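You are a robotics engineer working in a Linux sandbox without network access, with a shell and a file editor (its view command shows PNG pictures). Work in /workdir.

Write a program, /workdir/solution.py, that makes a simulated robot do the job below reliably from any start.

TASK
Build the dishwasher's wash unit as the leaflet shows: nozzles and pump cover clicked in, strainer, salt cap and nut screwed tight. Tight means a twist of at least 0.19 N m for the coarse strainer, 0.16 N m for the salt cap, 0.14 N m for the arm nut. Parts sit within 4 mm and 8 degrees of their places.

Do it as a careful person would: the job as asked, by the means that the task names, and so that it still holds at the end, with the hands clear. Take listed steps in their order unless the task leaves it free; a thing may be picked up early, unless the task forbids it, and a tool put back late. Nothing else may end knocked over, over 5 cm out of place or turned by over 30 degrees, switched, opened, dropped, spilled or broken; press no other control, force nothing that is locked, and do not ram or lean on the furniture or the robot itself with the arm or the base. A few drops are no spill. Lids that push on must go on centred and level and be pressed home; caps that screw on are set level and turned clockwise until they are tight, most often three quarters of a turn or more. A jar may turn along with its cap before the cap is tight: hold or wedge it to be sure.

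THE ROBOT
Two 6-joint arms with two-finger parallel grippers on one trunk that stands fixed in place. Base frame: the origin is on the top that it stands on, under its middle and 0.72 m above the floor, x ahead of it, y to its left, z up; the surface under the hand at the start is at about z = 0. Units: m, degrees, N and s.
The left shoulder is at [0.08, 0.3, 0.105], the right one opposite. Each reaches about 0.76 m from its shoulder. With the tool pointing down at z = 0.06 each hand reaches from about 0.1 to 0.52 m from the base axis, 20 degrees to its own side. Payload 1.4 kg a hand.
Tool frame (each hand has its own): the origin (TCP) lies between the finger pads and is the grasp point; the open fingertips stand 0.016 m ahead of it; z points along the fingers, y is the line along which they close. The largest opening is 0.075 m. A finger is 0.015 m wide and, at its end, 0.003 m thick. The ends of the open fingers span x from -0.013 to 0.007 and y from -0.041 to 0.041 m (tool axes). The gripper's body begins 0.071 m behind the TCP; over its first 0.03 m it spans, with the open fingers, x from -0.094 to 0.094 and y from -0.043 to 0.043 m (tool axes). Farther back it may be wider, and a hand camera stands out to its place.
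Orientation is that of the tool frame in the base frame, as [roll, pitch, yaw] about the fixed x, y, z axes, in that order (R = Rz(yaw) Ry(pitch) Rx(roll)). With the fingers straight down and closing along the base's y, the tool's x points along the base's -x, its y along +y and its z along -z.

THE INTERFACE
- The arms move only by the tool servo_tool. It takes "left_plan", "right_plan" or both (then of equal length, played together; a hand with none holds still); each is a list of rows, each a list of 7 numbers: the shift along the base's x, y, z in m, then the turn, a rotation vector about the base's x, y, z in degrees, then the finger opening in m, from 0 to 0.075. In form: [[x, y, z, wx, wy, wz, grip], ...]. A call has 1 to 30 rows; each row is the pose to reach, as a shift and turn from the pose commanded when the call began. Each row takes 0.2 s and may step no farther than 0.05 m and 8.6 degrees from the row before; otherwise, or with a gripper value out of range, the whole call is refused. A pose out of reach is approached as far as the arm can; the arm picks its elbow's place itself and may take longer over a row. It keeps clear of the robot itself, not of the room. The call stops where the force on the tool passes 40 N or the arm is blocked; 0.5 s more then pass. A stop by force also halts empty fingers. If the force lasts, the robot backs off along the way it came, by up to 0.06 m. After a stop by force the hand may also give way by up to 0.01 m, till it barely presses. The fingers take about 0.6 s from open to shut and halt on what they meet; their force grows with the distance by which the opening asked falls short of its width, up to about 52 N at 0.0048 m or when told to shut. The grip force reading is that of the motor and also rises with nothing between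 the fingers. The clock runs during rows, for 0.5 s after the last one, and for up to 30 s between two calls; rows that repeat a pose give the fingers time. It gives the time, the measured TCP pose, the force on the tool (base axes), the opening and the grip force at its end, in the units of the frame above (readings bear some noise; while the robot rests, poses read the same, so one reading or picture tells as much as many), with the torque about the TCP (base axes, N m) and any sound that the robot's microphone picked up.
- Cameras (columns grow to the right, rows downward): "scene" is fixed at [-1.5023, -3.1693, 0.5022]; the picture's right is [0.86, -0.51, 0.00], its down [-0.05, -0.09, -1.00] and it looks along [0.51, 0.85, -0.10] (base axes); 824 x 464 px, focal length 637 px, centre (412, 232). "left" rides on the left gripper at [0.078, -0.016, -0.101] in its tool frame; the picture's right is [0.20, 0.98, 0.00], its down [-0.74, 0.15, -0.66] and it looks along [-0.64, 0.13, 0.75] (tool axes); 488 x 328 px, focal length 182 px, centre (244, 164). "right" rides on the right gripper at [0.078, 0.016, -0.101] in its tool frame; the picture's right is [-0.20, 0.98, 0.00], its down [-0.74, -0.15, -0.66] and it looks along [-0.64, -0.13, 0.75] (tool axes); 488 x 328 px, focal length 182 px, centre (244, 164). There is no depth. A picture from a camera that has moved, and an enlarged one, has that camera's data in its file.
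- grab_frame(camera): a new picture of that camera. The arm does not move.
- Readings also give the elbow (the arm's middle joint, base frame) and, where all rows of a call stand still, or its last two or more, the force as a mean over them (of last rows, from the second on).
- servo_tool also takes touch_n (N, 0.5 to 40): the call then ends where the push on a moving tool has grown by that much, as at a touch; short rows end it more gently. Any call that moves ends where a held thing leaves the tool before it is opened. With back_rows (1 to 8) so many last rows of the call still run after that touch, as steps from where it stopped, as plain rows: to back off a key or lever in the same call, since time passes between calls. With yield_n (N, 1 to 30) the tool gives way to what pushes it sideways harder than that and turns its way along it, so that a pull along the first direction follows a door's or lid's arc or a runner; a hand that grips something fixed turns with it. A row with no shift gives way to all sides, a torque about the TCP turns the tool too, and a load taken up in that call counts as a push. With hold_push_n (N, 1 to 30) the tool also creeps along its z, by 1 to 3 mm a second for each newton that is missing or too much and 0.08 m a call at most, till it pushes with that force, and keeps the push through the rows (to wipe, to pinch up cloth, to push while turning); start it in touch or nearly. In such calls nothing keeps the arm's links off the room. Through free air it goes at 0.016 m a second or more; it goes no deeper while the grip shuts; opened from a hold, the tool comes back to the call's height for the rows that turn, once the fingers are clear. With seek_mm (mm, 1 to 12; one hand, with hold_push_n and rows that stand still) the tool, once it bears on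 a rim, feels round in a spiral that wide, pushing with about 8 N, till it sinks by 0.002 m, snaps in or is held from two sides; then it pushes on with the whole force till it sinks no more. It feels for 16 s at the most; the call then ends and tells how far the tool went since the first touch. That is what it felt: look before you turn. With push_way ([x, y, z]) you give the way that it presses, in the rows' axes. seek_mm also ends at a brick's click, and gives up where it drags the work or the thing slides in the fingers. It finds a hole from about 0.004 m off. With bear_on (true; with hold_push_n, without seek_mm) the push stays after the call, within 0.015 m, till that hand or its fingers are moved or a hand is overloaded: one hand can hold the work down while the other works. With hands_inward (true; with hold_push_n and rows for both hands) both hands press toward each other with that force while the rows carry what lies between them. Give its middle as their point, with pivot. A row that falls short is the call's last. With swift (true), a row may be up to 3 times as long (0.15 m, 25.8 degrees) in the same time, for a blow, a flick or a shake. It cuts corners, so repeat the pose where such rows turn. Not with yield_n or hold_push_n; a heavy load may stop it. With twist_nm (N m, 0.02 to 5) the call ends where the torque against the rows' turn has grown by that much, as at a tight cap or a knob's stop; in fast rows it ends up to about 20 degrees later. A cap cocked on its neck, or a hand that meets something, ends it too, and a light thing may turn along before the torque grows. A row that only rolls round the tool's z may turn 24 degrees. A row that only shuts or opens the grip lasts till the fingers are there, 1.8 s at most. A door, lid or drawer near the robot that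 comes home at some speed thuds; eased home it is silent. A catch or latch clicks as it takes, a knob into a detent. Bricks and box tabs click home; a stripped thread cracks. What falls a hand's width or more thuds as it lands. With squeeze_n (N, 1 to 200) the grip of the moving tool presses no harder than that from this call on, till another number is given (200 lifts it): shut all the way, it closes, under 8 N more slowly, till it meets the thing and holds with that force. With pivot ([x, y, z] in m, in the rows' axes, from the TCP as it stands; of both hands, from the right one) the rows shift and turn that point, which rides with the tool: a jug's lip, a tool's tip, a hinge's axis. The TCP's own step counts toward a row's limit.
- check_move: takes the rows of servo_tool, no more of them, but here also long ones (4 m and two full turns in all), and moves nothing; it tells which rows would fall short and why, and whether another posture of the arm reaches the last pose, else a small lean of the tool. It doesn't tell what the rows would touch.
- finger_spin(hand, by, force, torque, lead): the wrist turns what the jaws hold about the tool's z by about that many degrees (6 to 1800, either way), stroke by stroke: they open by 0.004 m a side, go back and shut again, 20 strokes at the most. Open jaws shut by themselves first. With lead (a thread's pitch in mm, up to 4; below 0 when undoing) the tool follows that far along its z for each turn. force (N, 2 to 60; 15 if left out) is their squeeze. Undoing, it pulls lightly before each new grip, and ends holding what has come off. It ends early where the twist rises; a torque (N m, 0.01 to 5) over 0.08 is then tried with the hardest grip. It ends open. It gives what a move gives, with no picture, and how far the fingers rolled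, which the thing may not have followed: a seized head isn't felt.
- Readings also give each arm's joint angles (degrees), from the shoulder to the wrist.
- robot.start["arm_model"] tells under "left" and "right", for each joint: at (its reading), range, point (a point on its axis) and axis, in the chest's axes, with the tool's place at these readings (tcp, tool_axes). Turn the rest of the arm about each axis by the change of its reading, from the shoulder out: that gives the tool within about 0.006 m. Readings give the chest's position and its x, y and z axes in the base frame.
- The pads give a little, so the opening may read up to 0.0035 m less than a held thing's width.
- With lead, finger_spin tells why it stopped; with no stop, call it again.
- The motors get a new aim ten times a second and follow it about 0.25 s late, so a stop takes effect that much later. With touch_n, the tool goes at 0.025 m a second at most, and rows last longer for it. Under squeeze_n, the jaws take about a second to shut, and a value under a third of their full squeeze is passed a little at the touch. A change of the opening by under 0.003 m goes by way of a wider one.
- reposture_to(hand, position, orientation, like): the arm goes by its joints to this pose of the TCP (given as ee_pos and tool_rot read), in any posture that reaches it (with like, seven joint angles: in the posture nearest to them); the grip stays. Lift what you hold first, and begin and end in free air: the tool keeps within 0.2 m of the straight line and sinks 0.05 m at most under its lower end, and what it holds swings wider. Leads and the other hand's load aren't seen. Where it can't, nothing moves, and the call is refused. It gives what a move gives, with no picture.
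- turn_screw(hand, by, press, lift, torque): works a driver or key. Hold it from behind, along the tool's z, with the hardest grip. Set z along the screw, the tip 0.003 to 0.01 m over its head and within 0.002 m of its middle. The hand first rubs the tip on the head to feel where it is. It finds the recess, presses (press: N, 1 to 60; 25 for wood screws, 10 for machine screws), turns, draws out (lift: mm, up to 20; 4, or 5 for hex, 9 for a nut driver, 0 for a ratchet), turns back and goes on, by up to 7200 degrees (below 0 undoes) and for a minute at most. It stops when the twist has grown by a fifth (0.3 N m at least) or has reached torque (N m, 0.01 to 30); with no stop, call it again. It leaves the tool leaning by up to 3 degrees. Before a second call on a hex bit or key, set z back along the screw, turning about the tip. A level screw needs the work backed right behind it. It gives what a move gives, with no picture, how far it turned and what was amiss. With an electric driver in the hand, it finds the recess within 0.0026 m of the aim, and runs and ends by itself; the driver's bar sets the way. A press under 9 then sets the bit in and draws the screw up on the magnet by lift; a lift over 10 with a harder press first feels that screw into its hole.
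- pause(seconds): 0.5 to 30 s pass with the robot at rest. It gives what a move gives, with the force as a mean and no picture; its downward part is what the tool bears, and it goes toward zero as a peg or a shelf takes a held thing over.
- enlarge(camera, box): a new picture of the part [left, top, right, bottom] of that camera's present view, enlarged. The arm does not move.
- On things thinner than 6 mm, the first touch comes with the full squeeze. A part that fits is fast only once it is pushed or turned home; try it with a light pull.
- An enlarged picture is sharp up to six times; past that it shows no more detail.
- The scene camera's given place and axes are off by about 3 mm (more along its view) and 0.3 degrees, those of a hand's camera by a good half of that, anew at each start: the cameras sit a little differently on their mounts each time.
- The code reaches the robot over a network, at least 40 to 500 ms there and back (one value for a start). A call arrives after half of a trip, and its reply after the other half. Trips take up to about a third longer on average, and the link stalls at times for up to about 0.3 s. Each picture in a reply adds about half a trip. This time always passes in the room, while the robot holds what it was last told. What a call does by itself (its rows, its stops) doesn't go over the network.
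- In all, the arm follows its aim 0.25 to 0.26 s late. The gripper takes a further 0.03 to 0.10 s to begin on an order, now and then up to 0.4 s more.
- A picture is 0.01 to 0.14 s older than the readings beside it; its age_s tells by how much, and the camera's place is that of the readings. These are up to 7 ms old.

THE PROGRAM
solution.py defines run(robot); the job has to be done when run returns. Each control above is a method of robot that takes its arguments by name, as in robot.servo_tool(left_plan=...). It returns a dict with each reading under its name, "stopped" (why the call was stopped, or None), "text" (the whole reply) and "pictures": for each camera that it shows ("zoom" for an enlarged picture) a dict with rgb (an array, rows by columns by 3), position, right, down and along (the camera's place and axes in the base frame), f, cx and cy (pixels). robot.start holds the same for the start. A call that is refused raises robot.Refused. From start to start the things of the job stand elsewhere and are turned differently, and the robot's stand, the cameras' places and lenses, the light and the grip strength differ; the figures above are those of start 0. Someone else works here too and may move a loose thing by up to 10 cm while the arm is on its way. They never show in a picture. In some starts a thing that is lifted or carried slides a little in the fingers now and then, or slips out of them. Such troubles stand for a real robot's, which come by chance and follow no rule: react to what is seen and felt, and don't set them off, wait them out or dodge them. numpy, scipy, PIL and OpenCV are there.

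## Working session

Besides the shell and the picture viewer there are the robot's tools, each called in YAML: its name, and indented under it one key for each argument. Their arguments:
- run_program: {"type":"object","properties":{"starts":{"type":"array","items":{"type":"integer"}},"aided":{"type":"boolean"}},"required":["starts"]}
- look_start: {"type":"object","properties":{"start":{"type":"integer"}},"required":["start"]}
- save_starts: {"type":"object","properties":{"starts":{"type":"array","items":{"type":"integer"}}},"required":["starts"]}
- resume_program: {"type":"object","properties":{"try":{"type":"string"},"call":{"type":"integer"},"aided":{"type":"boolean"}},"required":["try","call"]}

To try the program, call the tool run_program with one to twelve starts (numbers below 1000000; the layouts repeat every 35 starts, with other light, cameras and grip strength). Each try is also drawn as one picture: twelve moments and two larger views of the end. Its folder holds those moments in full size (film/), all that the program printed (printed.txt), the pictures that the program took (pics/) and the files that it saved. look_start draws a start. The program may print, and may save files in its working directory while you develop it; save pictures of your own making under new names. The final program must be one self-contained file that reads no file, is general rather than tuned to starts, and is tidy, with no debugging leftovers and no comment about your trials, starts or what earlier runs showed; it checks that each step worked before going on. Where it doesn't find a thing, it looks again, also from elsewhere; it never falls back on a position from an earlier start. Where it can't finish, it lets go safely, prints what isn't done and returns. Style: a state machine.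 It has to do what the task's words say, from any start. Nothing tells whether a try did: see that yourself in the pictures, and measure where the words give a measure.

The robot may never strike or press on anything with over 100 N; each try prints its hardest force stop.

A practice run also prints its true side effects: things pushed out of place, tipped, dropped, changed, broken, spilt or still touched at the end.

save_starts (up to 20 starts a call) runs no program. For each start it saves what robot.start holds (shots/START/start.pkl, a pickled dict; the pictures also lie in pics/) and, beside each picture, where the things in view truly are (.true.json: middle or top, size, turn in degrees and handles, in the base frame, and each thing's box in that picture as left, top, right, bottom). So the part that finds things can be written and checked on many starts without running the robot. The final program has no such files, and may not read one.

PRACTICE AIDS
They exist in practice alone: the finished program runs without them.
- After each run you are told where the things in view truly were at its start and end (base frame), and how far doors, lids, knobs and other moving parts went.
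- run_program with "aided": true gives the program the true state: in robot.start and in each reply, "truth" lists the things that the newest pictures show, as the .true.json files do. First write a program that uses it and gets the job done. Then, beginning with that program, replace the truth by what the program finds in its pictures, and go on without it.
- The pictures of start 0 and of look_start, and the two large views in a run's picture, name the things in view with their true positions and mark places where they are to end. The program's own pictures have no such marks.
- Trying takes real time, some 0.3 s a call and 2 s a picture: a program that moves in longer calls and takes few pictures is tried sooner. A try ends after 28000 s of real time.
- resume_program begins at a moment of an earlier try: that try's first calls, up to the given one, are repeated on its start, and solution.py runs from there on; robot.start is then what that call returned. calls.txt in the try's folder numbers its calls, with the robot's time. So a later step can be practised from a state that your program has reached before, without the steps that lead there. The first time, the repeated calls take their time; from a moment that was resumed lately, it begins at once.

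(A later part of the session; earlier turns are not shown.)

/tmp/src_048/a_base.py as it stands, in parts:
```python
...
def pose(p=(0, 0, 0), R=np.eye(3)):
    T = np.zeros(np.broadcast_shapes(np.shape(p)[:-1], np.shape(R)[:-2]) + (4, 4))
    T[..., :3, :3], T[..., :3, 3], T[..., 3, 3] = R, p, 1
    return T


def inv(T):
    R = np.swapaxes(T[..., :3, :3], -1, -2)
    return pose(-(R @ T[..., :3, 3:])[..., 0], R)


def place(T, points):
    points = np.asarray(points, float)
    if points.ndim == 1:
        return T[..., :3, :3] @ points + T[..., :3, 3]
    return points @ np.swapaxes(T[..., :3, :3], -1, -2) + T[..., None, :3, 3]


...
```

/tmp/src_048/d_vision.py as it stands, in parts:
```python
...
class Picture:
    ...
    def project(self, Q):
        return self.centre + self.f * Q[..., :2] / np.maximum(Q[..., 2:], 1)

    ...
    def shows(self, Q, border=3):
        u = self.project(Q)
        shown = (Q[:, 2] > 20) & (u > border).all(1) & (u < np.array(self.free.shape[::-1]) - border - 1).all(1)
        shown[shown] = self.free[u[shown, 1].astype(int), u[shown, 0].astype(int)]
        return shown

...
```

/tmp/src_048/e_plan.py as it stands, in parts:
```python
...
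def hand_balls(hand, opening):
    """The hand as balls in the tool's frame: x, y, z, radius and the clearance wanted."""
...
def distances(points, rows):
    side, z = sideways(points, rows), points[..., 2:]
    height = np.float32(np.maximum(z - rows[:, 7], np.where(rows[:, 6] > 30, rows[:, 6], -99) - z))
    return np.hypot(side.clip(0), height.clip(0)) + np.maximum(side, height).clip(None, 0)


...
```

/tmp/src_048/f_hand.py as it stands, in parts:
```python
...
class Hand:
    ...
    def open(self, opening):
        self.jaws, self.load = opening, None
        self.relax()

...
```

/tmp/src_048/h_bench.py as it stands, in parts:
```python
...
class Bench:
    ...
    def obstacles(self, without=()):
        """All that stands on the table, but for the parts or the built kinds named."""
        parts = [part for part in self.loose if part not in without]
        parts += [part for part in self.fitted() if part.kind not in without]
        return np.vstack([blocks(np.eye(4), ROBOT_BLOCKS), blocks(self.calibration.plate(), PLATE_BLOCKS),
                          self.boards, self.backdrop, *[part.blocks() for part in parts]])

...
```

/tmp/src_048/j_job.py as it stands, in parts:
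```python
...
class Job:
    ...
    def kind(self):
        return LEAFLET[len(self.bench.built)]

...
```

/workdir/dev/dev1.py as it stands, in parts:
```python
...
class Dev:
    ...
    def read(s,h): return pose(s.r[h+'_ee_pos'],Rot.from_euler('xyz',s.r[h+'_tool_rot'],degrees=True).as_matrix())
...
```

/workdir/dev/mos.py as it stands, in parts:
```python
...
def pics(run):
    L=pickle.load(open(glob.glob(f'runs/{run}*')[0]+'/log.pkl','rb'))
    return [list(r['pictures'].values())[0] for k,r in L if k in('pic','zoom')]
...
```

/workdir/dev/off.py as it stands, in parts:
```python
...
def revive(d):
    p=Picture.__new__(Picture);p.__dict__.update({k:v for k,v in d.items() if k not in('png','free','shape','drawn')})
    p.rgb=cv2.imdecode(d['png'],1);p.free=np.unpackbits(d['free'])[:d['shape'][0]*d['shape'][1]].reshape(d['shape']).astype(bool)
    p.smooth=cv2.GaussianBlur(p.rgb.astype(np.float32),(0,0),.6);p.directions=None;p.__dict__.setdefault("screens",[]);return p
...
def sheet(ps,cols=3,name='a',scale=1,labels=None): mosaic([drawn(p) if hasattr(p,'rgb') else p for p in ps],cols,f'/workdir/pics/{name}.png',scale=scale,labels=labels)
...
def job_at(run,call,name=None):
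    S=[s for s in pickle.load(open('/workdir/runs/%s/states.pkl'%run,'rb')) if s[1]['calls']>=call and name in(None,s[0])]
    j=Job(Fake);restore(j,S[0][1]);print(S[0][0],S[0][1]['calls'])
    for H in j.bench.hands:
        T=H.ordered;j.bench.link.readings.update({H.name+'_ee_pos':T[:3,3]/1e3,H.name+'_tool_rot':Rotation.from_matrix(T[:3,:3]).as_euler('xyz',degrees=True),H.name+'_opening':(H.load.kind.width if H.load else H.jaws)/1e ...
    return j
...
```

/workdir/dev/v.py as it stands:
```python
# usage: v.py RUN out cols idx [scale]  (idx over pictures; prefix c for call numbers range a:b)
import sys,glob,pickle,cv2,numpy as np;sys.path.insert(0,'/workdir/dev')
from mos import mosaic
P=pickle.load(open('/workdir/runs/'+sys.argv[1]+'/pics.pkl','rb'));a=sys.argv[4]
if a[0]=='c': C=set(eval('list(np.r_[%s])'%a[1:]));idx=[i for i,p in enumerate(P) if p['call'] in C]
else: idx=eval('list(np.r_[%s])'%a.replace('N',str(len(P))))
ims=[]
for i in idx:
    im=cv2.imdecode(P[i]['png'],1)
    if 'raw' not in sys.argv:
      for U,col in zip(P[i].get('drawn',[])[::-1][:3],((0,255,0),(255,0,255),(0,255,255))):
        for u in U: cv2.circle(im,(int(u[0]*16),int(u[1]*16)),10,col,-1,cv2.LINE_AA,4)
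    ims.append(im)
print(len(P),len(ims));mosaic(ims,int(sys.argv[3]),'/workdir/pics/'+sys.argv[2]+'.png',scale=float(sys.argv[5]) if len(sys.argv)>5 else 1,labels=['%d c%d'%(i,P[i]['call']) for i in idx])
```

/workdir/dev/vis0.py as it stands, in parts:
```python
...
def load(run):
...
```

View /workdir/runs/048_start112/film.png

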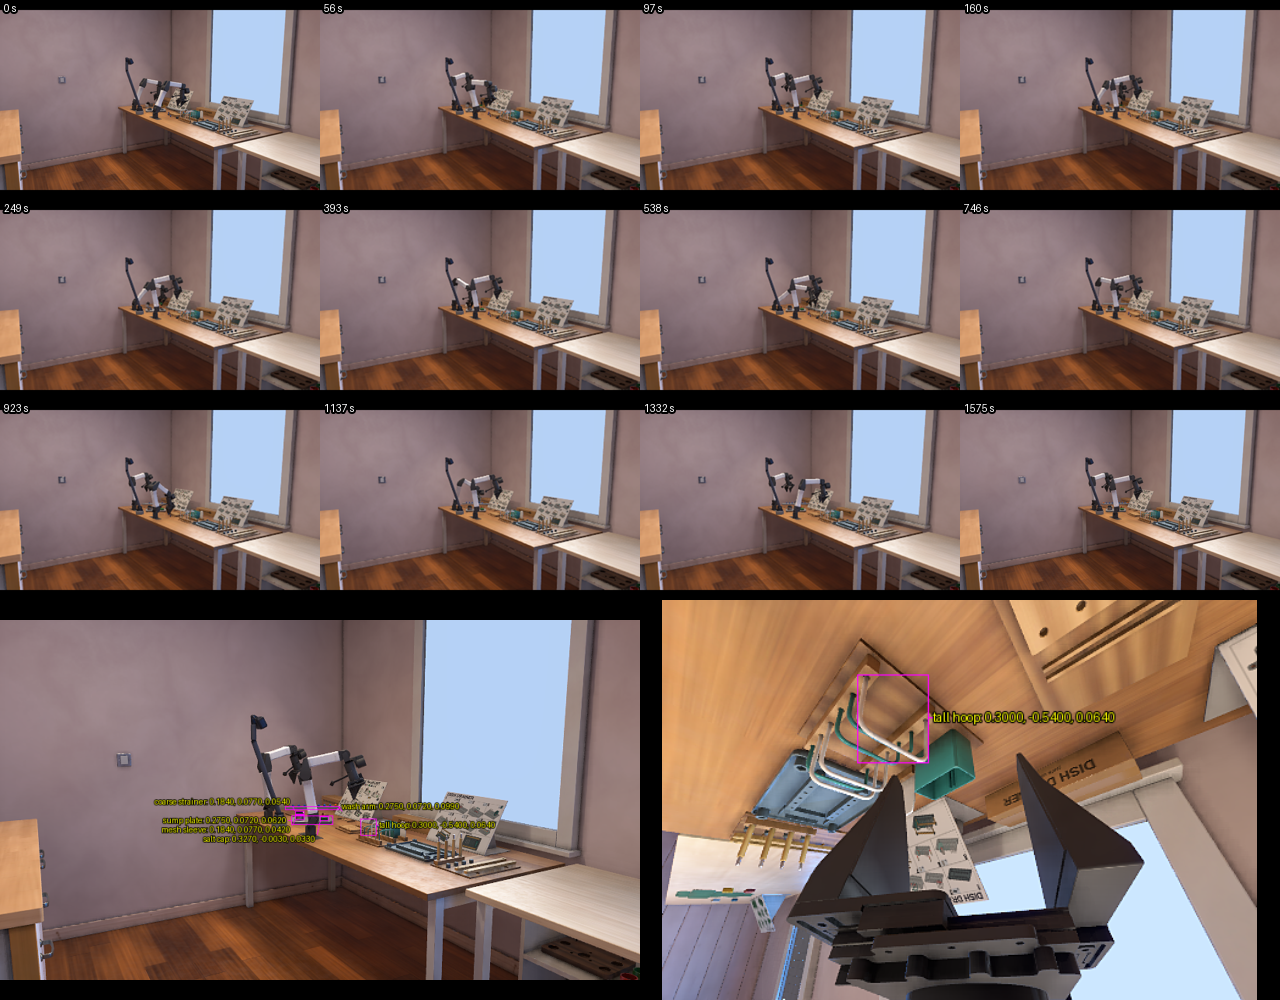

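```bash
cd /workdir && export OMP_NUM_THREADS=1 && cat > /tmp/t6.py <<'E'
exec(open('dev/off.py').read())
P=pickle.load(open('runs/048_start112/pics.pkl','rb'))
pts=np.array([[460,-302,19],[538,-314,11],[515,-354,19],[426,-383,19],[545,-229,11.]]);ims=[];lab=[]
for d in P:
    if not 60<d['call']<530: continue
    p=revive(d);Q=place(inv(p.pose),pts)
    if (Q[:,2]>10).all():
        U=p.project(Q);ok=(U>5).all(1)&(U<np.array(p.rgb.shape[1::-1])-5).all(1)
        if ok.sum()>=3 and (p.shows(Q).sum()>=2):
            c=U[ok].mean(0);r=max(np.ptp(U[ok],axis=0).max()*.8,25);s=110/r
            ims.append(cv2.warpAffine(p.rgb,np.c_[s*np.eye(2),110-s*c],(220,220),flags=cv2.INTER_CUBIC));lab.append('%d%s'%(d['call'],p.hand[0]))
print(lab);sheet(ims[-24:],6,labels=lab[-24:])
E
python /tmp/t6.py;  W=150 dev/lg 048_start112 70 330 'zzz' | grep -E "plan|travel|arrived|servo_tool|stroke|screwing" | head -50
```

```text
['140l', '152l', '225l', '300l', '302l', '315l', '316l', '349l', '350l', '357l', '358l', '361l', '363l', '364l', '376l', '378l']
70|116 plan mesh sleeve left cost 0.2 lean 15 hole 0 rest None at [372.6 388.   28.2]
96|149 plan pump impeller left cost 1.0 lean -5 hole 0 rest None at [525.5 281.6  13.6]
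124|193 plan check valve left cost 0.2 lean 15 hole 0 rest None at [443.5 288.1  22.5]
154|233 plan salt cap left cost 1.6 lean 25 hole 0 rest None at [514.8 354.8  16.5]
174|265 stroke 89.92 False False [ 0.7 -1.3  2.2] T 0.07 F 0.10 
176|268 screwing left 2.66 393.75 228.75 lean 0
185|282 stroke 164.77 False True [-1.  -0.7  2.3] T 0.07 F 1.10 
189|292 stroke 164.17 False True [-0.9 -0.5  0.8] T 0.06 F 1.20 
193|304 stroke 164.37 False False [-1.3 -0.5  0.5] T 0.05 F 1.00 
197|316  # servo_tool stopped in row 19 (left hand): the torque grew by the amount asked; the commanded pose is now the measured one 
201|321 stroke 137.98 True False [-2.3 -0.1  1.2] T -0.12 F 0.00 
205|329  # servo_tool stopped in row 2 (left hand): the torque grew by the amount asked; the commanded pose is now the measured one 
208|333 stroke 2.90 True False [-1.7 -2.3  2.3] T 0.18 F -0.90 
213|336 plan coarse strainer left cost 0.8 lean 25 hole 0 rest None at [385.6 526.6  29.4]
232|372 stroke 164.35 False False [-1.8  0.2  2.8] T 0.03 F 2.00 
234|374 screwing left 2.64 382.50 217.50 lean 10
243|393  # servo_tool stopped in row 14 (left hand): the torque grew by the amount asked; the commanded pose is now the measured one 
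248|400 stroke 105.63 True False [-3.  -0.8  1.8] T -0.04 F 0.20 
252|407  # servo_tool stopped in row 2 (left hand): the torque grew by the amount asked; the commanded pose is now the measured one 
255|412 stroke 1.24 True False [-3.4 -0.5  4.5] T 0.11 F -0.20 
260|414 plan pump cover left cost 0.2 lean 10 hole 0 rest None at [292.3 376.2  25.3]
280|442  # servo_tool  heard: snap
286|446 plan arm pillar left cost 0.6 lean 30 hole 0 rest None at [564.3 418.8  31.2]
317|489 plan bearing ring right cost 0.5 lean 25 hole 0 rest None at [ 430.9 -252.2   20.1]
```

View /workdir/pics/a.png

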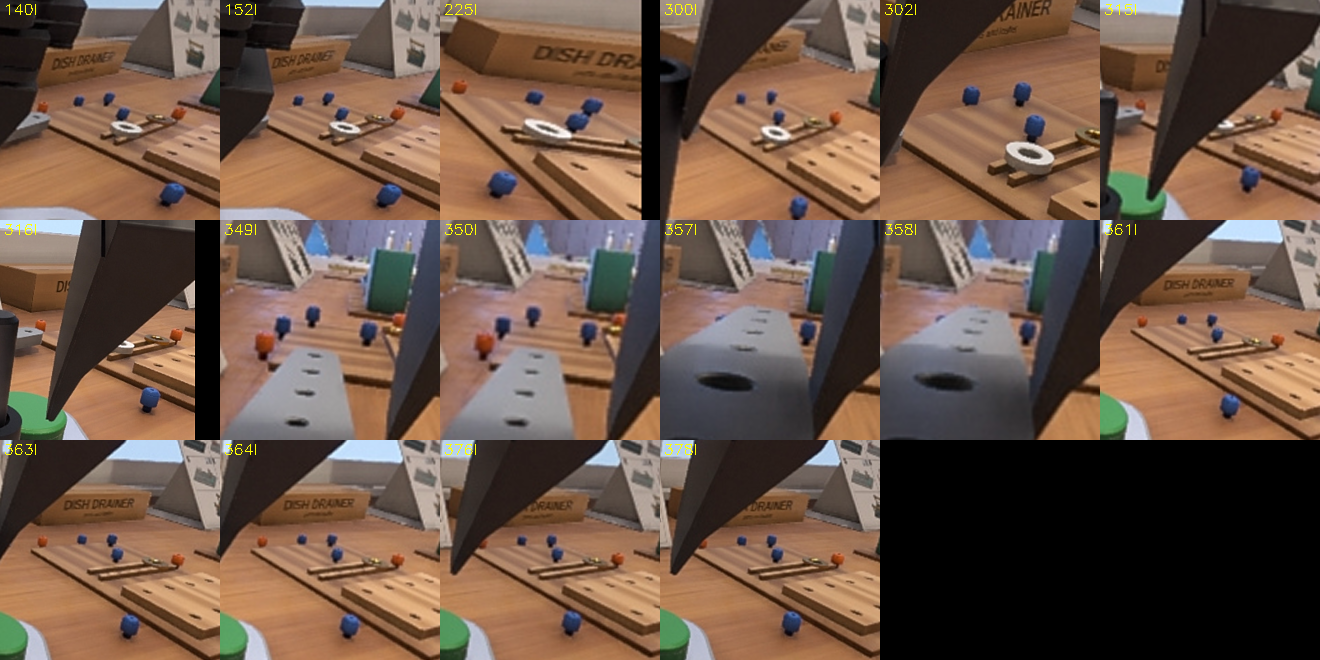

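```bash
cd /workdir && export OMP_NUM_THREADS=1 && W=150 dev/lg 048_start112 378 420 'zzz' | grep -v "sight\|seat"; cat > /tmp/t1.py <<'E'
exec(open('dev/off.py').read())
for run,calls in ('048_start112',(382,410)),:
  for c in calls:
    j=job_at(run,c,'GRIP')
    h,p=j.hand,j.task.part;T=p.pose@j.task.grip
    balls=hand_balls(h.name,p.kind.gape);P=place(T,balls[:,:3])
    rows=j.bench.obstacles((p,));D=distances(P,rows)-balls[:,3:4]
    print(' ',h.name,'mid',p.middle,'y',T[:3,1],'z',T[:3,2],'lowest',(P[:,2]-balls[:,3]).min().round(1))
    for k in D.min(0).argsort()[:4]: print('   ',D[:,k].min().round(1),balls[D[:,k].argmin(),:3],rows[k])
E
python /tmp/t1.py; python dev/v.py 048_start112 a 3 c382:392,410,517,520 0.9 raw
```

```text
378|574 check wash arm 0.91 [-0.5  0.3  0.4] tilt 0.6 
378|574 == NEXT
378|574 == PLAN
378|574 plan thrust washer right cost 2.4 lean -20 hole 0 rest None at [ 430.5 -343.9   17.9]
378|574 == APPROACH
379|579 arrived off [-2.6 -5.8 -2.5] [-0.3, -1.3, -0.4]
382|584 recheck 0.80 [3.7 2.4 0.6] tilt 0 
382|584 == GRIP
384|586   settle [ 0.2 -0.9 -0.7] strain 4.0
386|589   settle [-0.9  0.9 -0.7] strain -1.9
387|590   settle [-0.2  0.1  0. ] strain -1.3
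387|590 close [-0.2  0.1  0. ] F -0.10
388|591 shut 30.50 39.90
390|593 held 0.82 0.82 [-1.6 -0.7  0.9 -1.  -0.8 -0. ]
390|593 == CARRY
391|593 carry cost 1.0 heading 330.00 0.00
392|601 == LINE_UP
394|601 plate 0.68 [-2.9  0.2 -1.3 -0.1  0.3  0. ]
395|601 held 0.89 0.89 [ 0.3  0.4  0.3 -0.3 -0.1 -0. ]
395|601 == INSERT
397|605   settle [-0.7  0.7  1.5] strain 0.5
398|606   settle [-0.  -0.4 -1.5] strain 2.0
399|607   settle [ 0.1  0.3 -1.8] strain -0.3
399|607 near [0.  0.2] 123.66 F 0.30
400|608 lower 117 [ 0.  -0.7] 118.10 F -0.30 
401|610 lower 109.30 [-0.6 -0. ] 112.58 F 0.20 
402|612 == RELEASE
404|614 == CHECK
406|614 plate 0.71 [-0.4  0.2 -0.9 -0.   0.2 -0.3]
407|614 check thrust washer 0.81 [-1.1 -0.3  1.1] tilt 0.1 
407|614 == NEXT
407|614 == PLAN
407|614 plan arm nut right cost 1.6 lean 25 hole 0 rest None at [ 260.4 -458.2   11.4]
407|614 == APPROACH
410|622 recheck 0.69 [ 6.5 -0.5  1.6] tilt 0 
410|622 == GRIP
413|626   settle [-0.9 -0.2  0.1] strain 0.3
413|626 close [-0.9 -0.2  0.1] F 1.10
414|627 shut 33.10 39.70
416|629 held 0.72 0.74 [ 0.7 -0.6  0.8  0.  -0.7  0. ]
416|629 == CARRY
417|629 carry cost 2.1 heading 142.50 112.50
418|635 == LINE_UP
419|636   settle [0.5 0.  0.3] strain 3.9
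GRIP 382
  right mid [ 434.19 -341.54   18.49] y [-0.92  0.38 -0.  ] z [-0.13 -0.32 -0.94] lowest 13.8
    5.2 [-14.62  23.75   4.  ] [ 432.2  -297.37  -88.51   75.     12.      0.      0.     16.  ]
    5.8 [-2.5  26.25 16.  ] [ 412.21 -297.89  -88.51   95.    125.      0.      0.      8.  ]
    8.7 [-33.82 -23.75 -15.  ] [ 459.84 -301.91   55.9     0.23    0.      7.5     8.     30.07]
    16.9 [ 7.5  26.25 16.  ] [ 347.23 -299.58  -88.51   80.     42.      0.      0.     20.  ]
GRIP 410
  right mid [ 266.85 -458.69   13.01] y [-0.13  0.99 -0.  ] z [ 0.42  0.05 -0.91] lowest 4.3
    39.4 [-7.55 28.15 11.  ] [ 412.21 -297.89  -88.51   95.    125.      0.      0.      8.  ]
    56.8 [-23.71  30.21  -5.  ] [ 347.23 -299.58  -88.51   80.     42.      0.      0.     20.  ]
    62.2 [  85.   16. -109.] [  60. -300.    0.   42.  106.    0.    0.   36.]
    74.2 [  7.5   40.25 -35.  ] [ 241.35 -345.89   91.03    0.17    0.      7.5     0.     22.05]
257 5
```

View /workdir/pics/a.png

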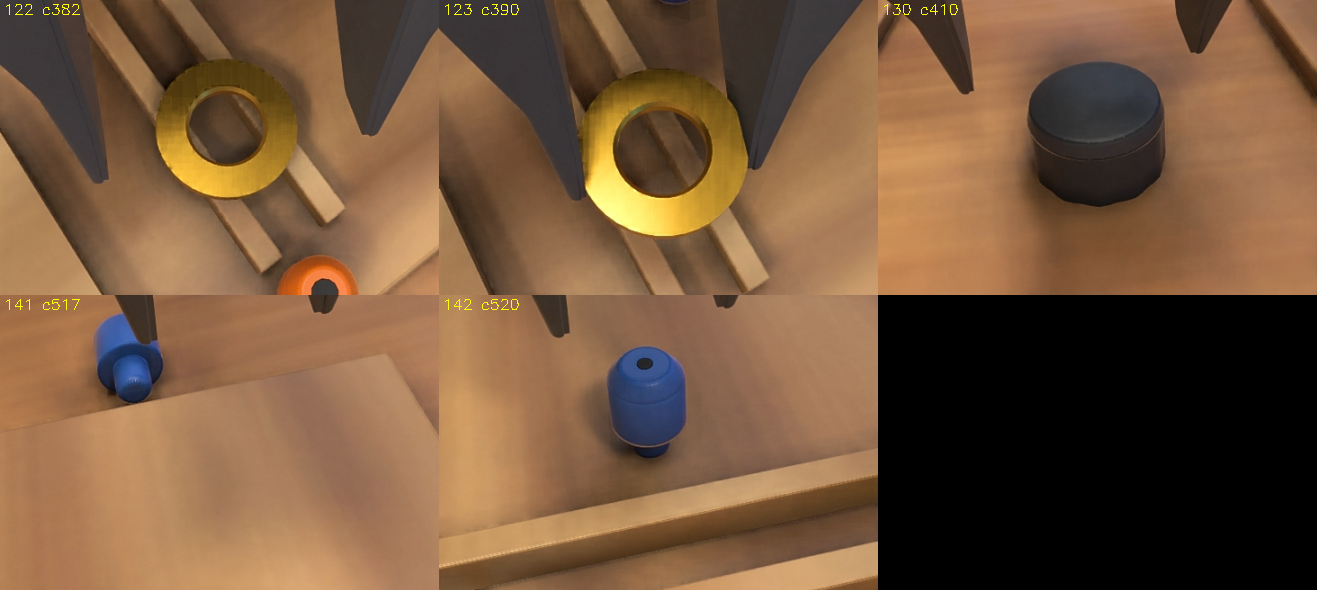

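```bash
cd /workdir && ls && wc -l src/*.py && cat dev/final.sh dev/mx.sh && diff -r src /tmp/src_048 | head -120
```

```text
dev
pics
resume.txt
runs
shots
solution.py
src
start0
   103 src/a_base.py
   145 src/b_arm.py
   259 src/c_shapes.py
   170 src/d_vision.py
   119 src/e_plan.py
   271 src/f_hand.py
   269 src/g_find.py
   420 src/h_bench.py
   255 src/i_grasps.py
   532 src/j_job.py
  2543 total
#!/bin/bash
# final build: no dev lines, no hook
cd /workdir; cat src/[a-z]_*.py | grep -v '#dbg$' > ${1:-solution.py}; python -c "exec(open('${1:-solution.py}').read())"; python -m pyflakes ${1:-solution.py} 2>/dev/null; awk 'length>120{print FILENAME":"FNR": "length}' ${1:-solution.py}; wc -l ${1:-solution.py}
#!/bin/bash
# dev build; optional args: stop after so many parts, extra experiment file
cd /workdir; (cat src/[a-z]_*.py dev/hook.py dev/laytxt.py dev/s1.py $2; echo "STOP_AFTER=${1:-99}") > solution.py; python -c "exec(open('solution.py').read())"
diff -r src/g_find.py /tmp/src_048/g_find.py
112,117c112,117
<     guesses = pose(wash_arm[:3, 3] * [1, 1, 0] + [(x, y, 0) for x in (75, 100, 125, 150) for y in (0, -50, 50)])
<     pictures, level = clearest(pictures, page, guesses[3] @ leaning, 6), np.kron(np.eye(2), leaning[:3, :3])
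<     covariance = level.T @ spread((13, 22, 2.5, .5, 1, 2.5)) @ level
<     fits = [fit(pictures[k % 6:] + pictures[:k % 6], page, guesses[k // 3] @ leaning, covariance) for k in range(36)]
<     T, _ = max(fits, key=lambda entry: entry[1])
<     return pose(T[:3, 3] - T[:3, 0] * T[2, 3] / T[2, 0], rot(2, bearing(T[:, 1]) - 90))
---
>     guess = pose(wash_arm[:3, 3] * [1, 1, 0] + [75, 0, 0])
>     pictures = clearest(pictures, page, guess @ leaning, 4)
>     fits = [fit(pictures[k:] + pictures[:k], page, guess @ leaning, spread((5, 35, 14, 2.5, 1, 1))) for k in range(4)]
>     T, found = max(fits, key=lambda entry: entry[1])
>     foot = T[:3, 3] - T[:3, 0] * T[2, 3] / T[2, 0]
>     return pose(foot, rot(2, bearing(T[:, 1]) - 90)) if found > .5 else guess
```

```bash
cd /workdir && dev/final.sh /tmp/final_try.py && cat src/a_base.py src/b_arm.py src/c_shapes.py
```

```text
2493 /tmp/final_try.py
"""Builds the dishwasher's wash unit.

Lengths are in millimetres and angles in degrees, except where the robot is called.
Poses are 4 x 4 matrices; a part's own z runs up its axis from its foot.
"""
import re
from copy import copy
from dataclasses import dataclass
from enum import Enum

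import cv2
import numpy as np
from scipy.spatial import ConvexHull
from scipy.spatial.transform import Rotation

HANDS = ('left', 'right')
UP = np.array([0., 0., 1.])
RAD = np.pi / 180


# ---------------------------------------------------------------- geometry

def norm(v):
    return np.linalg.norm(v, axis=-1)


def unit(v):
    return v / np.maximum(norm(v), 1e-12)[..., None]


def angle(a, b):
    return np.arctan2(norm(np.cross(a, b)), (a * b).sum(-1)) / RAD


def bearing(v):
    return np.arctan2(v[..., 1], v[..., 0]) / RAD


def wrap(deg, period=360):
    return (deg + period / 2) % period - period / 2


def rot(axis, deg):
    c, s = np.cos(np.multiply(deg, RAD)), np.sin(np.multiply(deg, RAD))
    j, k = (axis + 1) % 3, (axis + 2) % 3
    R = np.zeros(np.shape(c) + (3, 3))
    R[..., axis, axis] = 1
    R[..., j, j] = R[..., k, k] = c
    R[..., k, j], R[..., j, k] = s, -s
    return R


def turn(vector):
    return Rotation.from_rotvec(np.multiply(vector, RAD)).as_matrix()


def turn_of(R):
    return Rotation.from_matrix(R).as_rotvec() / RAD


def swing(a, b):
    """The least rotation that takes direction a to b."""
    return turn(unit(np.cross(a, b) + [1e-9, 0, 0]) * angle(a, b))


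def pose(p=(0, 0, 0), R=np.eye(3)):
    T = np.zeros(np.broadcast_shapes(np.shape(p)[:-1], np.shape(R)[:-2]) + (4, 4))
    T[..., :3, :3], T[..., :3, 3], T[..., 3, 3] = R, p, 1
    return T


def inv(T):
    R = np.swapaxes(T[..., :3, :3], -1, -2)
    return pose(-(R @ T[..., :3, 3:])[..., 0], R)


def place(T, points):
    points = np.asarray(points, float)
    if points.ndim == 1:
        return T[..., :3, :3] @ points + T[..., :3, 3]
    return points @ np.swapaxes(T[..., :3, :3], -1, -2) + T[..., None, :3, 3]


def twist(d):
    return pose(d[..., :3], turn(d[..., 3:]))


def twist_of(T):
    return np.concatenate([T[..., :3, 3], turn_of(T[..., :3, :3])], -1)


def between(A, B, n):
    """n poses on the straight way from A (left out) to B."""
    t = np.arange(1, n + 1)[:, None] / n
    R = turn(t * turn_of(B[:3, :3] @ A[:3, :3].T)) @ A[:3, :3]
    return pose(A[:3, 3] + t * (B[:3, 3] - A[:3, 3]), R)


def about(point, R):
    """The motion that turns by R about a point."""
    return pose(point - R @ point, R)


# ---------------------------------------------------------------- arm kinematics

BASE = {'left': np.array([60., 300., 0.]), 'right': np.array([60., -300., 0.])}
MOUNT = {'left': pose([78, -16, -100.3], turn([-34.35, -27.95, 74.70])),
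         'right': pose([78, 16, -100.3], turn([-29.52, -36.24, 96.83]))}
DOWN = np.diag([-1., 1., -1.])
JOINT_LOW = np.array([-140, -88, 26, -88, -88, -118])
JOINT_HIGH = np.array([140, 118, 175, 88, 88, 118])
SHOULDER, UPPER_ARM = np.array([20., 0, 105]), np.array([0., 0, 264])
FOREARM, WRIST, GRIPPER = np.array([245., 0, 60]), np.array([74., 0, 0]), np.array([44., 0, 166.4])


def chain(q):
    """Joint points, the wrist link's axes and the tool pose, from the arm's own base."""
    waist, fore = rot(2, q[..., 0]), q[..., 1] + q[..., 2] - 90
    link = waist @ rot(1, fore + q[..., 3])
    steps = [waist @ SHOULDER, waist @ rot(1, q[..., 1]) @ UPPER_ARM, waist @ rot(1, fore) @ FOREARM, link @ WRIST]
    points = np.cumsum(np.stack(steps, -2), -2)
    R = link @ rot(2, q[..., 4]) @ rot(0, q[..., 5]) @ rot(1, 90)
    return points, link, pose(points[..., 3, :] + R @ GRIPPER, R)


def solve(T):
    """Joint angles for a tool pose given from the arm's own base; NaN where out of reach."""
    R = T[..., :3, :3]
    wrist = T[..., :3, 3] - R @ GRIPPER
    waist = bearing(wrist)
    L = rot(2, -waist) @ R
    pitch = np.arctan2(-L[..., 2, 2], L[..., 0, 2])
    side = np.arcsin(np.clip(L[..., 1, 2], -1, 1)) / RAD
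    r = norm(wrist[..., :2]) - SHOULDER[0] - WRIST[0] * np.cos(pitch)
    z = wrist[..., 2] - SHOULDER[2] + WRIST[0] * np.sin(pitch)
    a, b, d = norm(UPPER_ARM), norm(FOREARM), np.hypot(r, z)
    d = np.where(d < a + b + 1, np.minimum(d, a + b - 1e-3), d)
    with np.errstate(invalid='ignore'):
        upper = 90 - (np.arctan2(z, r) + np.arccos((a * a + d * d - b * b) / (2 * a * d))) / RAD
        elbow = 180 - (np.arccos((a * a + b * b - d * d) / (2 * a * b)) - np.arctan2(FOREARM[2], FOREARM[0])) / RAD
    M = np.swapaxes(rot(1, pitch / RAD) @ rot(2, side), -1, -2) @ L
    roll = np.arctan2(M[..., 1, 0], -M[..., 2, 0]) / RAD
    return np.stack([waist, upper, elbow, pitch / RAD - upper - elbow + 90, side, roll], -1)


def slack(q):
    """Degrees left to the nearest joint limit."""
    return np.nan_to_num(np.minimum(q - JOINT_LOW, JOINT_HIGH - q).min(-1), nan=-99)


def weight_torques(q):
    points, link, T = chain(q)
    hand = points[..., 3:, :] + 60 * T[..., None, :3, 2]
    middles = np.concatenate([(points[..., :-1, :] + points[..., 1:, :]) / 2, hand], -2)
    weights = 9.81e-3 * np.array([1.4, 1., .5, .9])
    torques = np.zeros(q.shape)
    for j in range(4):
        lever = weights[j:] @ (middles[..., j:, :] - points[..., j:j + 1, :])
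        axis = link[..., :, 2 if j == 3 else 1]
        torques[..., j + 1] = lever[..., 0] * axis[..., 1] - lever[..., 1] * axis[..., 0]
    return torques


def aimed(hand, point, lean=0., yaw=0.):
    """Tool pose at a point: fingers down, leaning away from the arm's base."""
    return pose(point, rot(2, bearing(point - BASE[hand])) @ rot(1, -lean) @ rot(2, yaw) @ DOWN)


class Calibration:
    """Kalman filter over the sump plate's place and over what parts each arm from its readings:
    joint offsets, flex under weight, joint gains, the stand and the camera's mount."""
    MEAN = np.r_[[0] * 6, 0, .1, .1, .35, .4, 0, [0] * 18]
    SPREAD = np.r_[.7, 1, 1.7, 2.3, 1.7, 1.5, 0, .05, .1, .25, .4, 0, [1] * 6,
                   7, 4, 2, .5, .8, .1, 1.2, 1.2, 1.2, .12, .12, .12]
    OWN = {'left': slice(0, 30), 'right': slice(30, 60)}

    def __init__(self):
        self.x = np.r_[self.MEAN, self.MEAN, 0, 0, 0]
        self.P = np.diag(np.r_[self.SPREAD, self.SPREAD, 1, 1, 1] ** 2)

    def own(self, hand, x):
        return (self.x if x is None else x)[..., self.OWN[hand]]

    def joint_error(self, hand, q, x=None):
        y = self.own(hand, x)
        return y[..., :6] + y[..., 6:12] * weight_torques(q) + y[..., 12:18] * (q - [0, 10, 80, 70, 0, 0]) / 100

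    def stand(self, hand, x=None):
        return pose(BASE[hand]) @ twist(self.own(hand, x)[..., 18:24])

    def tool(self, hand, q, x=None):
        """Where the tool truly is when the joints read q."""
        return self.stand(hand, x) @ chain(q + self.joint_error(hand, q, x))[2]

    def mount(self, hand, x=None):
        return MOUNT[hand] @ twist(self.own(hand, x)[..., 24:])

    def camera(self, hand, q, x=None):
        return self.tool(hand, q, x) @ self.mount(hand, x)

    def joints(self, hand, T):
        """What the joints read when the tool truly is at T."""
        q = true = solve(inv(self.stand(hand)) @ T)
        for _ in range(2):
            q = true - self.joint_error(hand, q)
        return q

    def plate(self, x=None):
        x = self.x if x is None else x
        return pose(x[..., 60:] * [1, 1, 0], rot(2, x[..., 62]))

    def put_plate(self, T, spread):
        self.x[60:] = T[0, 3], T[1, 3], bearing(T[:, 0])
        self.P[60:], self.P[:, 60:] = 0, 0
        self.P[60:, 60:] = np.diag(np.square(spread))

    def jolt_plate(self, spread):
        self.P[60:, 60:] += np.diag(np.square(spread))

    def linear(self, f):
        values = f(self.x + 1e-4 * np.eye(64, 63))
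        return values[-1], (values[:-1] - values[-1]).T / 1e-4

    def spread(self, hand, q, T=None):
        """Covariance of the twist, about itself, by which a thing at T (or the plate) may seem off."""
        def view(x):
            return inv(self.camera(hand, q, x)) @ (self.plate(x) if T is None else T)
        J = self.linear(lambda x: twist_of(inv(view(self.x)) @ view(x)))[1]
        return J @ self.P @ J.T

    def saw_plate(self, hand, q, seen, blur=1.):
        """Takes in the plate's pose as seen from a hand's camera; a plate that is far from its place has been moved."""
        def miss(x):
            return twist_of(inv(self.plate(x)) @ self.camera(hand, q, x) @ seen)

        noise = np.diag(np.square([.7] * 3 + [.17] * 3)) * blur ** 2
        r, J = self.linear(miss)
        if r @ np.linalg.solve(J @ self.P @ J.T + noise, r) > 70:
            log('plate moved', r)  #dbg
            self.put_plate(self.camera(hand, q) @ seen, (40, 40, 10))
        x0 = self.x
        for _ in range(2):
            r, J = self.linear(miss)
            K = self.P @ J.T @ np.linalg.inv(J @ self.P @ J.T + noise)
            self.x = x0 - K @ (r + J @ (x0 - self.x))
        self.P = self.P - K @ J @ self.P


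# ---------------------------------------------------------------- shapes and their edges

class Lathe:
    """A turned shape; its profile runs anticlockwise round the material in the (radius, z) plane."""

    def __init__(self, profile, at=(0, 0), count=40, smooth=()):
        self.profile, self.at = np.array(profile, float), np.array([*at, 0.])
        a = np.arange(count) * 2 * np.pi / count
        self.ring = np.c_[np.cos(a), np.sin(a), 0 * a]
        rings = [r * self.ring + z * UP for i, (r, z) in enumerate(self.profile) if r > 0 and i not in smooth]
        self.points, self.tangents = np.vstack(rings), np.tile(np.cross(UP, self.ring), (len(rings), 1))
        self.faces = [(*p, *q) for p, q in zip(self.profile, self.profile[1:])]

    def edges(self, eye):
        e = eye - self.at
        points, tangents = [self.points], [self.tangents]
        for r0, z0, r1, z1 in self.faces:
            if z1 - z0 < 2.5:
                continue
            slope = (r1 - r0) / (z1 - z0)
            half = np.arccos(np.clip((r0 + slope * (e[2] - z0)) / max(norm(e[:2]), 1e-6), -1, 1))
            n = int(np.clip((z1 - z0) / 2, 3, 25))
            t = (np.arange(n)[:, None] + .5) / n
            for b in np.arctan2(e[1], e[0]) + np.array([half, -half]):
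                out = np.array([np.cos(b), np.sin(b), 0])
                points.append((r0 + t * (r1 - r0) + .02) * out + (z0 + t * (z1 - z0)) * UP)
                tangents.append(np.tile(unit(slope * out + UP), (n, 1)))
        return np.vstack(points) + self.at, np.vstack(tangents)

    def hides(self, points, eye):
        Q, D, far = points - self.at, unit(eye - points), norm(eye - points)
        hit = np.zeros(len(points), bool)
        with np.errstate(all='ignore'):
            for r0, z0, r1, z1 in self.faces:
                if z0 == z1:
                    t = (z0 - Q[:, 2]) / D[:, 2]
                    r = norm(Q[:, :2] + t[:, None] * D[:, :2])
                    hit |= (t > .2) & (t < far) & ((r - r0) * (r - r1) < 0)
                    continue
                slope = (r1 - r0) / (z1 - z0)
                r = r0 + slope * (Q[:, 2] - z0)
                a = D[:, 0] ** 2 + D[:, 1] ** 2 - (slope * D[:, 2]) ** 2
                b = Q[:, 0] * D[:, 0] + Q[:, 1] * D[:, 1] - r * slope * D[:, 2]
                root = np.sqrt(b * b - a * (Q[:, 0] ** 2 + Q[:, 1] ** 2 - r * r))
                for t in (-b - root) / a, (-b + root) / a:
                    z = Q[:, 2] + t * D[:, 2]
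                    hit |= (t > .2) & (t < far) & ((z - z0) * (z - z1) < 0)
        return hit

    def solids(self):
        """Convex pieces, as points, that together fill its outline."""
        return [np.vstack([r0 * self.ring + z0 * UP, r1 * self.ring + z1 * UP]) + self.at
                for r0, z0, r1, z1 in self.faces if z1 > z0]


class Slab:
    """A convex outline, anticlockwise, between two heights; holes may be seen into as deep as `skin`."""

    def __init__(self, corners, low, high, levels=None, step=6., skin=0.):
        corners = np.array(corners, float)
        sides = np.roll(corners, -1, 0) - corners
        out = unit(np.c_[sides[:, 1], -sides[:, 0]])
        self.normals = np.vstack([np.c_[out, 0 * out[:, 0]], UP, -UP])
        self.offsets = np.r_[(out * corners).sum(1), high, -low]
        counts = np.maximum(1, norm(sides) // step).astype(int)
        rim = np.vstack([c + np.outer((np.arange(n) + .5) / n, s) for c, s, n in zip(corners, sides, counts)])
        levels = levels or (low, high)
        self.points = np.vstack([np.c_[rim, np.full(len(rim), z)] for z in levels])
        self.tangents = np.tile(np.c_[np.repeat(unit(sides), counts, 0), np.zeros(len(rim))], (len(levels), 1))
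        self.corners = np.array([(*c, z) for c in corners for z in (low, high)])
        self.solid_below = high - skin

    def edges(self, eye):
        return self.points, self.tangents

    def hides(self, points, eye):
        rate, room = (eye - points) @ self.normals.T, self.offsets - .01 - points @ self.normals.T
        with np.errstate(all='ignore'):
            t = room / rate
        crossed = np.where(rate < 0, t, 0).max(1).clip(0) < np.where(rate >= 0, t, 1).min(1).clip(None, 1)
        return crossed & ((points[:, 2] < self.solid_below) | (points[:, 2] > self.offsets[-2]))

    def solids(self):
        return [self.corners]


def box(a, b, x=0, y=0):
    return [(x + a, y + b), (x - a, y + b), (x - a, y - b), (x + a, y - b)]


def rounded(a, b, r):
    return [np.array(c) + r * np.array([np.cos(t), np.sin(t)])
            for k, c in enumerate(box(a - r, b - r)) for t in np.pi / 2 * (k + np.linspace(0, 1, 5))]


def tube(outer, inner, height, chamfer):
    return [Lathe([(inner, 0), (outer, 0), (outer, height), (inner + chamfer, height), (inner, height - chamfer),
                   (inner, 0)], smooth=(5,))]


def bore(x, y, radius, top, depth, count):
    return Lathe([(radius + 1, top), (radius, top - 1), (radius, top - depth)], (x, y), count, smooth=(0, 2))


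def nozzle(dot):
    return [Lathe([(0, 0), (3.4, 0), (3.9, .8), (3.9, 7.4), (7.5, 7.4), (7.53, 18.55), (5.05, 21.8), (dot, 21.85),
                   (0, 21.85)], count=30, smooth=(2,))]


def blocks(T, rows):
    """Obstacles that stand on the table, each from (x, y, half length, half width, rounding, low, high)."""
    rows = np.array(rows, float)
    xy = place(T, rows[:, :3] * [1, 1, 0])[:, :2]
    return np.c_[xy, np.full(len(rows), bearing(T[:, 0])), rows[:, 2:5], rows[:, 5:] + T[2, 3]]


def prisms(rows):
    """Obstacles as convex pieces."""
    return [place(pose([x, y, 0], rot(2, yaw)), [(*c, z) for c in rounded(a + r, b + r, r) for z in (low, high)])
            for x, y, yaw, a, b, r, low, high in rows]


# ---------------------------------------------------------------- the kit

DECK = 22.4
FILTER, PUMP, VALVE, SALT, SPINDLE = (-82, -40), (-75, 48), (75, 48), (82, -40), (0, 0)
PLATE = [Slab(rounded(134.7, 87.7, 25), 0, 20, levels=[20]),
         Slab(rounded(130.8, 84.2, 22.7), 20, DECK, levels=[DECK]),
         Lathe([(31.6, DECK), (31.6, 33), (29.6, 33), (28.4, 31.8), (28.4, DECK)], FILTER, 56, smooth=(2,)),
         Lathe([(23.8, DECK), (23.8, 32.6), (20.5, 32.6), (20.5, DECK)], PUMP, 44),
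         Lathe([(2.45, DECK), (2.45, 36), (0, 37)], PUMP, 8, smooth=(1,)),
         Lathe([(12, DECK), (12, 35.1), (5.5, 35.1), (4.3, 33.9), (4.3, DECK)], VALVE, 24, smooth=(2,)),
         Lathe([(22, DECK), (22, 35.6), (17, 35.6), (17, DECK)], SALT, 40),
         Lathe([(7.9, DECK), (7.9, 121.3), (6.2, 123), (0, 123)], count=16)]
PLATE_BLOCKS = [(0, 0, 110, 63, 25, 0, DECK), (*FILTER, 0, 0, 31.6, 0, 33), (*PUMP, 0, 0, 23.8, 0, 35),
                (*VALVE, 0, 0, 12, 0, 35), (*SALT, 0, 0, 22, 0, 35.6), (*SPINDLE, 0, 0, 8, 0, 123)]
ARM_REST_BLOCKS = [(0, 0, 63, 30, 0, 0, 12)]
LEAFLET_BLOCKS = [(96, 0, 88 - .36 * z, 212, 0, 0, z + 45) for z in range(0, 250, 45)]  # from the middle of its foot
NOZZLE_BOARD_BLOCKS = [(0, 0, 95, 125, 0, 0, 8), (0, 20, 75, 12, 0, 0, 16), (0, -65, 80, 42, 0, 0, 20)]
SUMP_BOARD_BLOCKS = [(0, 0, 105, 125, 0, 0, 8), (72, -88, 16, 16, 0, 0, 24)]
ARM_OUTLINE = [(180, 8), (172, 14.3), (30, 24), (-30, 24), (-172, 14.3), (-180, 8)]
ARM_OUTLINE += [(-x, -y) for x, y in ARM_OUTLINE]
SPRAY_HOLES, DRIVE_HOLES = (48, -48, 86, -86, 124, -124), (162, -162)


@dataclass(eq=False)
class Kind:
    name: str
    colour: str
    height: float
    radius: float
    shapes: list
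    width: float        # between the pads
    grip_at: tuple      # height of the grasp on the axis; if three: from above, aslant and from its foot's side
    depth: float        # of the grasp from the fingertips
    seat: tuple         # on the plate; None for the wash arm's holes
    mouth: float        # height of its foot when it meets its seat
    home: float         # height of its foot when it is home
    drop: float = 0.    # how far over home it is let go
    clicks: bool = False
    torque: float = 0.  # least twist that counts as tight, N m
    pitch: float = 0.
    turns: float = 0.   # from the start of its thread till it is tight
    two_ended: bool = False
    lies: float = 90.   # its tilt when it has fallen over

    @property
    def middle(self):
        return UP * self.height / 2

    @property
    def size(self):
        return max(self.height, 2 * self.radius)

    @property
    def fastens(self):
        return self.clicks or self.torque > 0

    @property
    def gape(self):
        """How far the fingers open for it."""
        return min(self.width + 16, 1.75 * self.width, 75)

    def rise(self, axis):
        """The height of its middle over its lowest point when its axis points this way."""
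        outline = np.vstack([shape.profile for shape in self.shapes if isinstance(shape, Lathe)] + [(0, self.height)])
        return ((outline - [0, self.height / 2]) @ [norm(axis[:2]), -axis[2]]).max()


SLEEVE = Kind('mesh sleeve', 'mesh', 39.9, 27.6,
              [Lathe([(24.2, 0), (27.5, 0), (27.5, 5.8), (27.6, 33.5), (27.6, 39.9), (25.2, 39.9), (24.2, 38.9),
                      (24.2, 0)], count=60, smooth=(7,))], 55, 30, 10, FILTER, 33, DECK, two_ended=True)
IMPELLER = Kind('pump impeller', 'yellow', 27, 17,
                [Lathe([(0, 0), (17, 0), (17, 3), (0, 3)]),
                 Lathe([(6.5, 11), (6.5, 26), (5.5, 27), (0, 27)], smooth=(0,))], 13, 22, 7, PUMP, 37, DECK, lies=114)
CHECK_VALVE = Kind('check valve', 'red', 29, 12,
                   [Lathe([(0, 0), (3, 0), (4, 1), (4, 11), (12, 11), (12, 14), (11, 15), (6, 15), (6, 28), (5, 29),
                           (0, 29)], smooth=(2, 6, 9))], 12, 25, 6, VALVE, 35.1, 24.1, lies=54)
SALT_CAP = Kind('salt cap', 'green', 21, 26,
                [Lathe([(0, 17), (22.5, 17), (22.5, 0), (25.85, 0), (26, 19), (24, 21), (0, 21)], count=60,
                       smooth=(1,))], 52, (13, 13, 8), 8, SALT, 35.6, DECK, torque=.16, pitch=3, turns=2)
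STRAINER = Kind('coarse strainer', 'black', 58.6, 29,
                [Lathe([(0, 0), (22.3, 0), (23.6, 1.5), (23.6, 39), (29, 39), (29, 43), (0, 43)], count=60,
                       smooth=(2,))], 58, 41, 6, FILTER, 62.2, 24.2, torque=.19, pitch=4, turns=.9)
COVER = Kind('pump cover', 'white', 34, 27,
             [Lathe([(0, 30), (24.2, 30), (24.2, 0), (27, 0), (27, 31), (24, 34), (0, 34)], count=60, smooth=(1,))],
             54, (22, 22, 12), 10, PUMP, 32.6, DECK, clicks=True)
PILLAR = Kind('arm pillar', 'jet', 62.3, 13.9, tube(13.9, 8.4, 62.3, 1),
              27.5, 48, 10, SPINDLE, 123, DECK, two_ended=True)
RING = Kind('bearing ring', 'white', 8, 17, tube(17, 8.5, 8, 1), 33.5, 4.5, 5, SPINDLE, 123, 84.4, two_ended=True)
WASH_ARM = Kind('wash arm', 'grey', 14, 24,
                [Slab(ARM_OUTLINE, 0, 14, skin=1.5), bore(0, 0, 8.3, 14, 14, 32)]
                + [bore(x, 0, 4.1, 14, 14, 16) for x in SPRAY_HOLES + DRIVE_HOLES], 48, 7, 7, SPINDLE, 123, 92.3)
WASHER = Kind('thrust washer', 'yellow', 3.4, 16, tube(16, 8.5, 3.4, .8),
              31.5, 1.7, 4, SPINDLE, 123, 106.3, drop=5, two_ended=True)
NUT = Kind('arm nut', 'black', 22, 17,
           [Lathe([(0, 14), (8.3, 14), (8.3, 0), (16.85, 0), (17, 14.3), (15.9, 18.3), (7.6, 22), (0, 22)],
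                  smooth=(1, 6))],
           34, (11, 11, 7), 7, SPINDLE, 123, 110.6, torque=.14, pitch=2, turns=6.1)
SPRAY, DRIVE = (Kind(name, colour, 22, 7.5, nozzle(dot), 15, (19.8, 17.3, 12), 5, None, 106.3, 98.9, clicks=True)
                for name, colour, dot in (('spray nozzle', 'blue', 1.6), ('drive nozzle', 'orange', 2.8)))
HOLES = {SPRAY: SPRAY_HOLES, DRIVE: DRIVE_HOLES}
LEAFLET = [SLEEVE, IMPELLER, CHECK_VALVE, SALT_CAP, STRAINER, COVER, PILLAR, RING, WASH_ARM, WASHER, NUT,
           *[SPRAY] * 6, *[DRIVE] * 2]
SMALL_KINDS = [kind for kind in dict.fromkeys(LEAFLET) if kind is not WASH_ARM]


@dataclass(eq=False)
class Part:
    kind: Kind
    pose: np.ndarray
    trust: float = 1.
    eye: np.ndarray = None  # from where it was seen

    @property
    def middle(self):
        return place(self.pose, self.kind.middle)

    def at_height(self, z):
        """Where its middle would be at this height, on the line along which it was seen."""
        sight = self.middle - self.eye
        return self.eye + sight * (z - self.eye[2]) / sight[2]

    def pieces(self):
        return pieces(self.kind.shapes, self.pose)

    def overlaps(self, other):
        return norm(self.middle - other.middle) < .8 * (self.kind.radius + other.kind.radius)

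    def blocks(self):
        kind, T = self.kind, self.pose
        if kind is WASH_ARM:
            return blocks(T, [(0, 0, 60, 24, 0, 0, 14), (0, 0, 165, 3, 15, 0, 14)])
        axis = T[:3, 2]
        length = max(0, norm(axis[:2]) * kind.height / 2 - (1 - abs(axis[2])) * kind.radius / 2)
        row = 0, 0, length, 0, kind.radius, -kind.rise(axis), kind.rise(-axis)
        return blocks(pose(self.middle, rot(2, bearing(axis))), [row])
```

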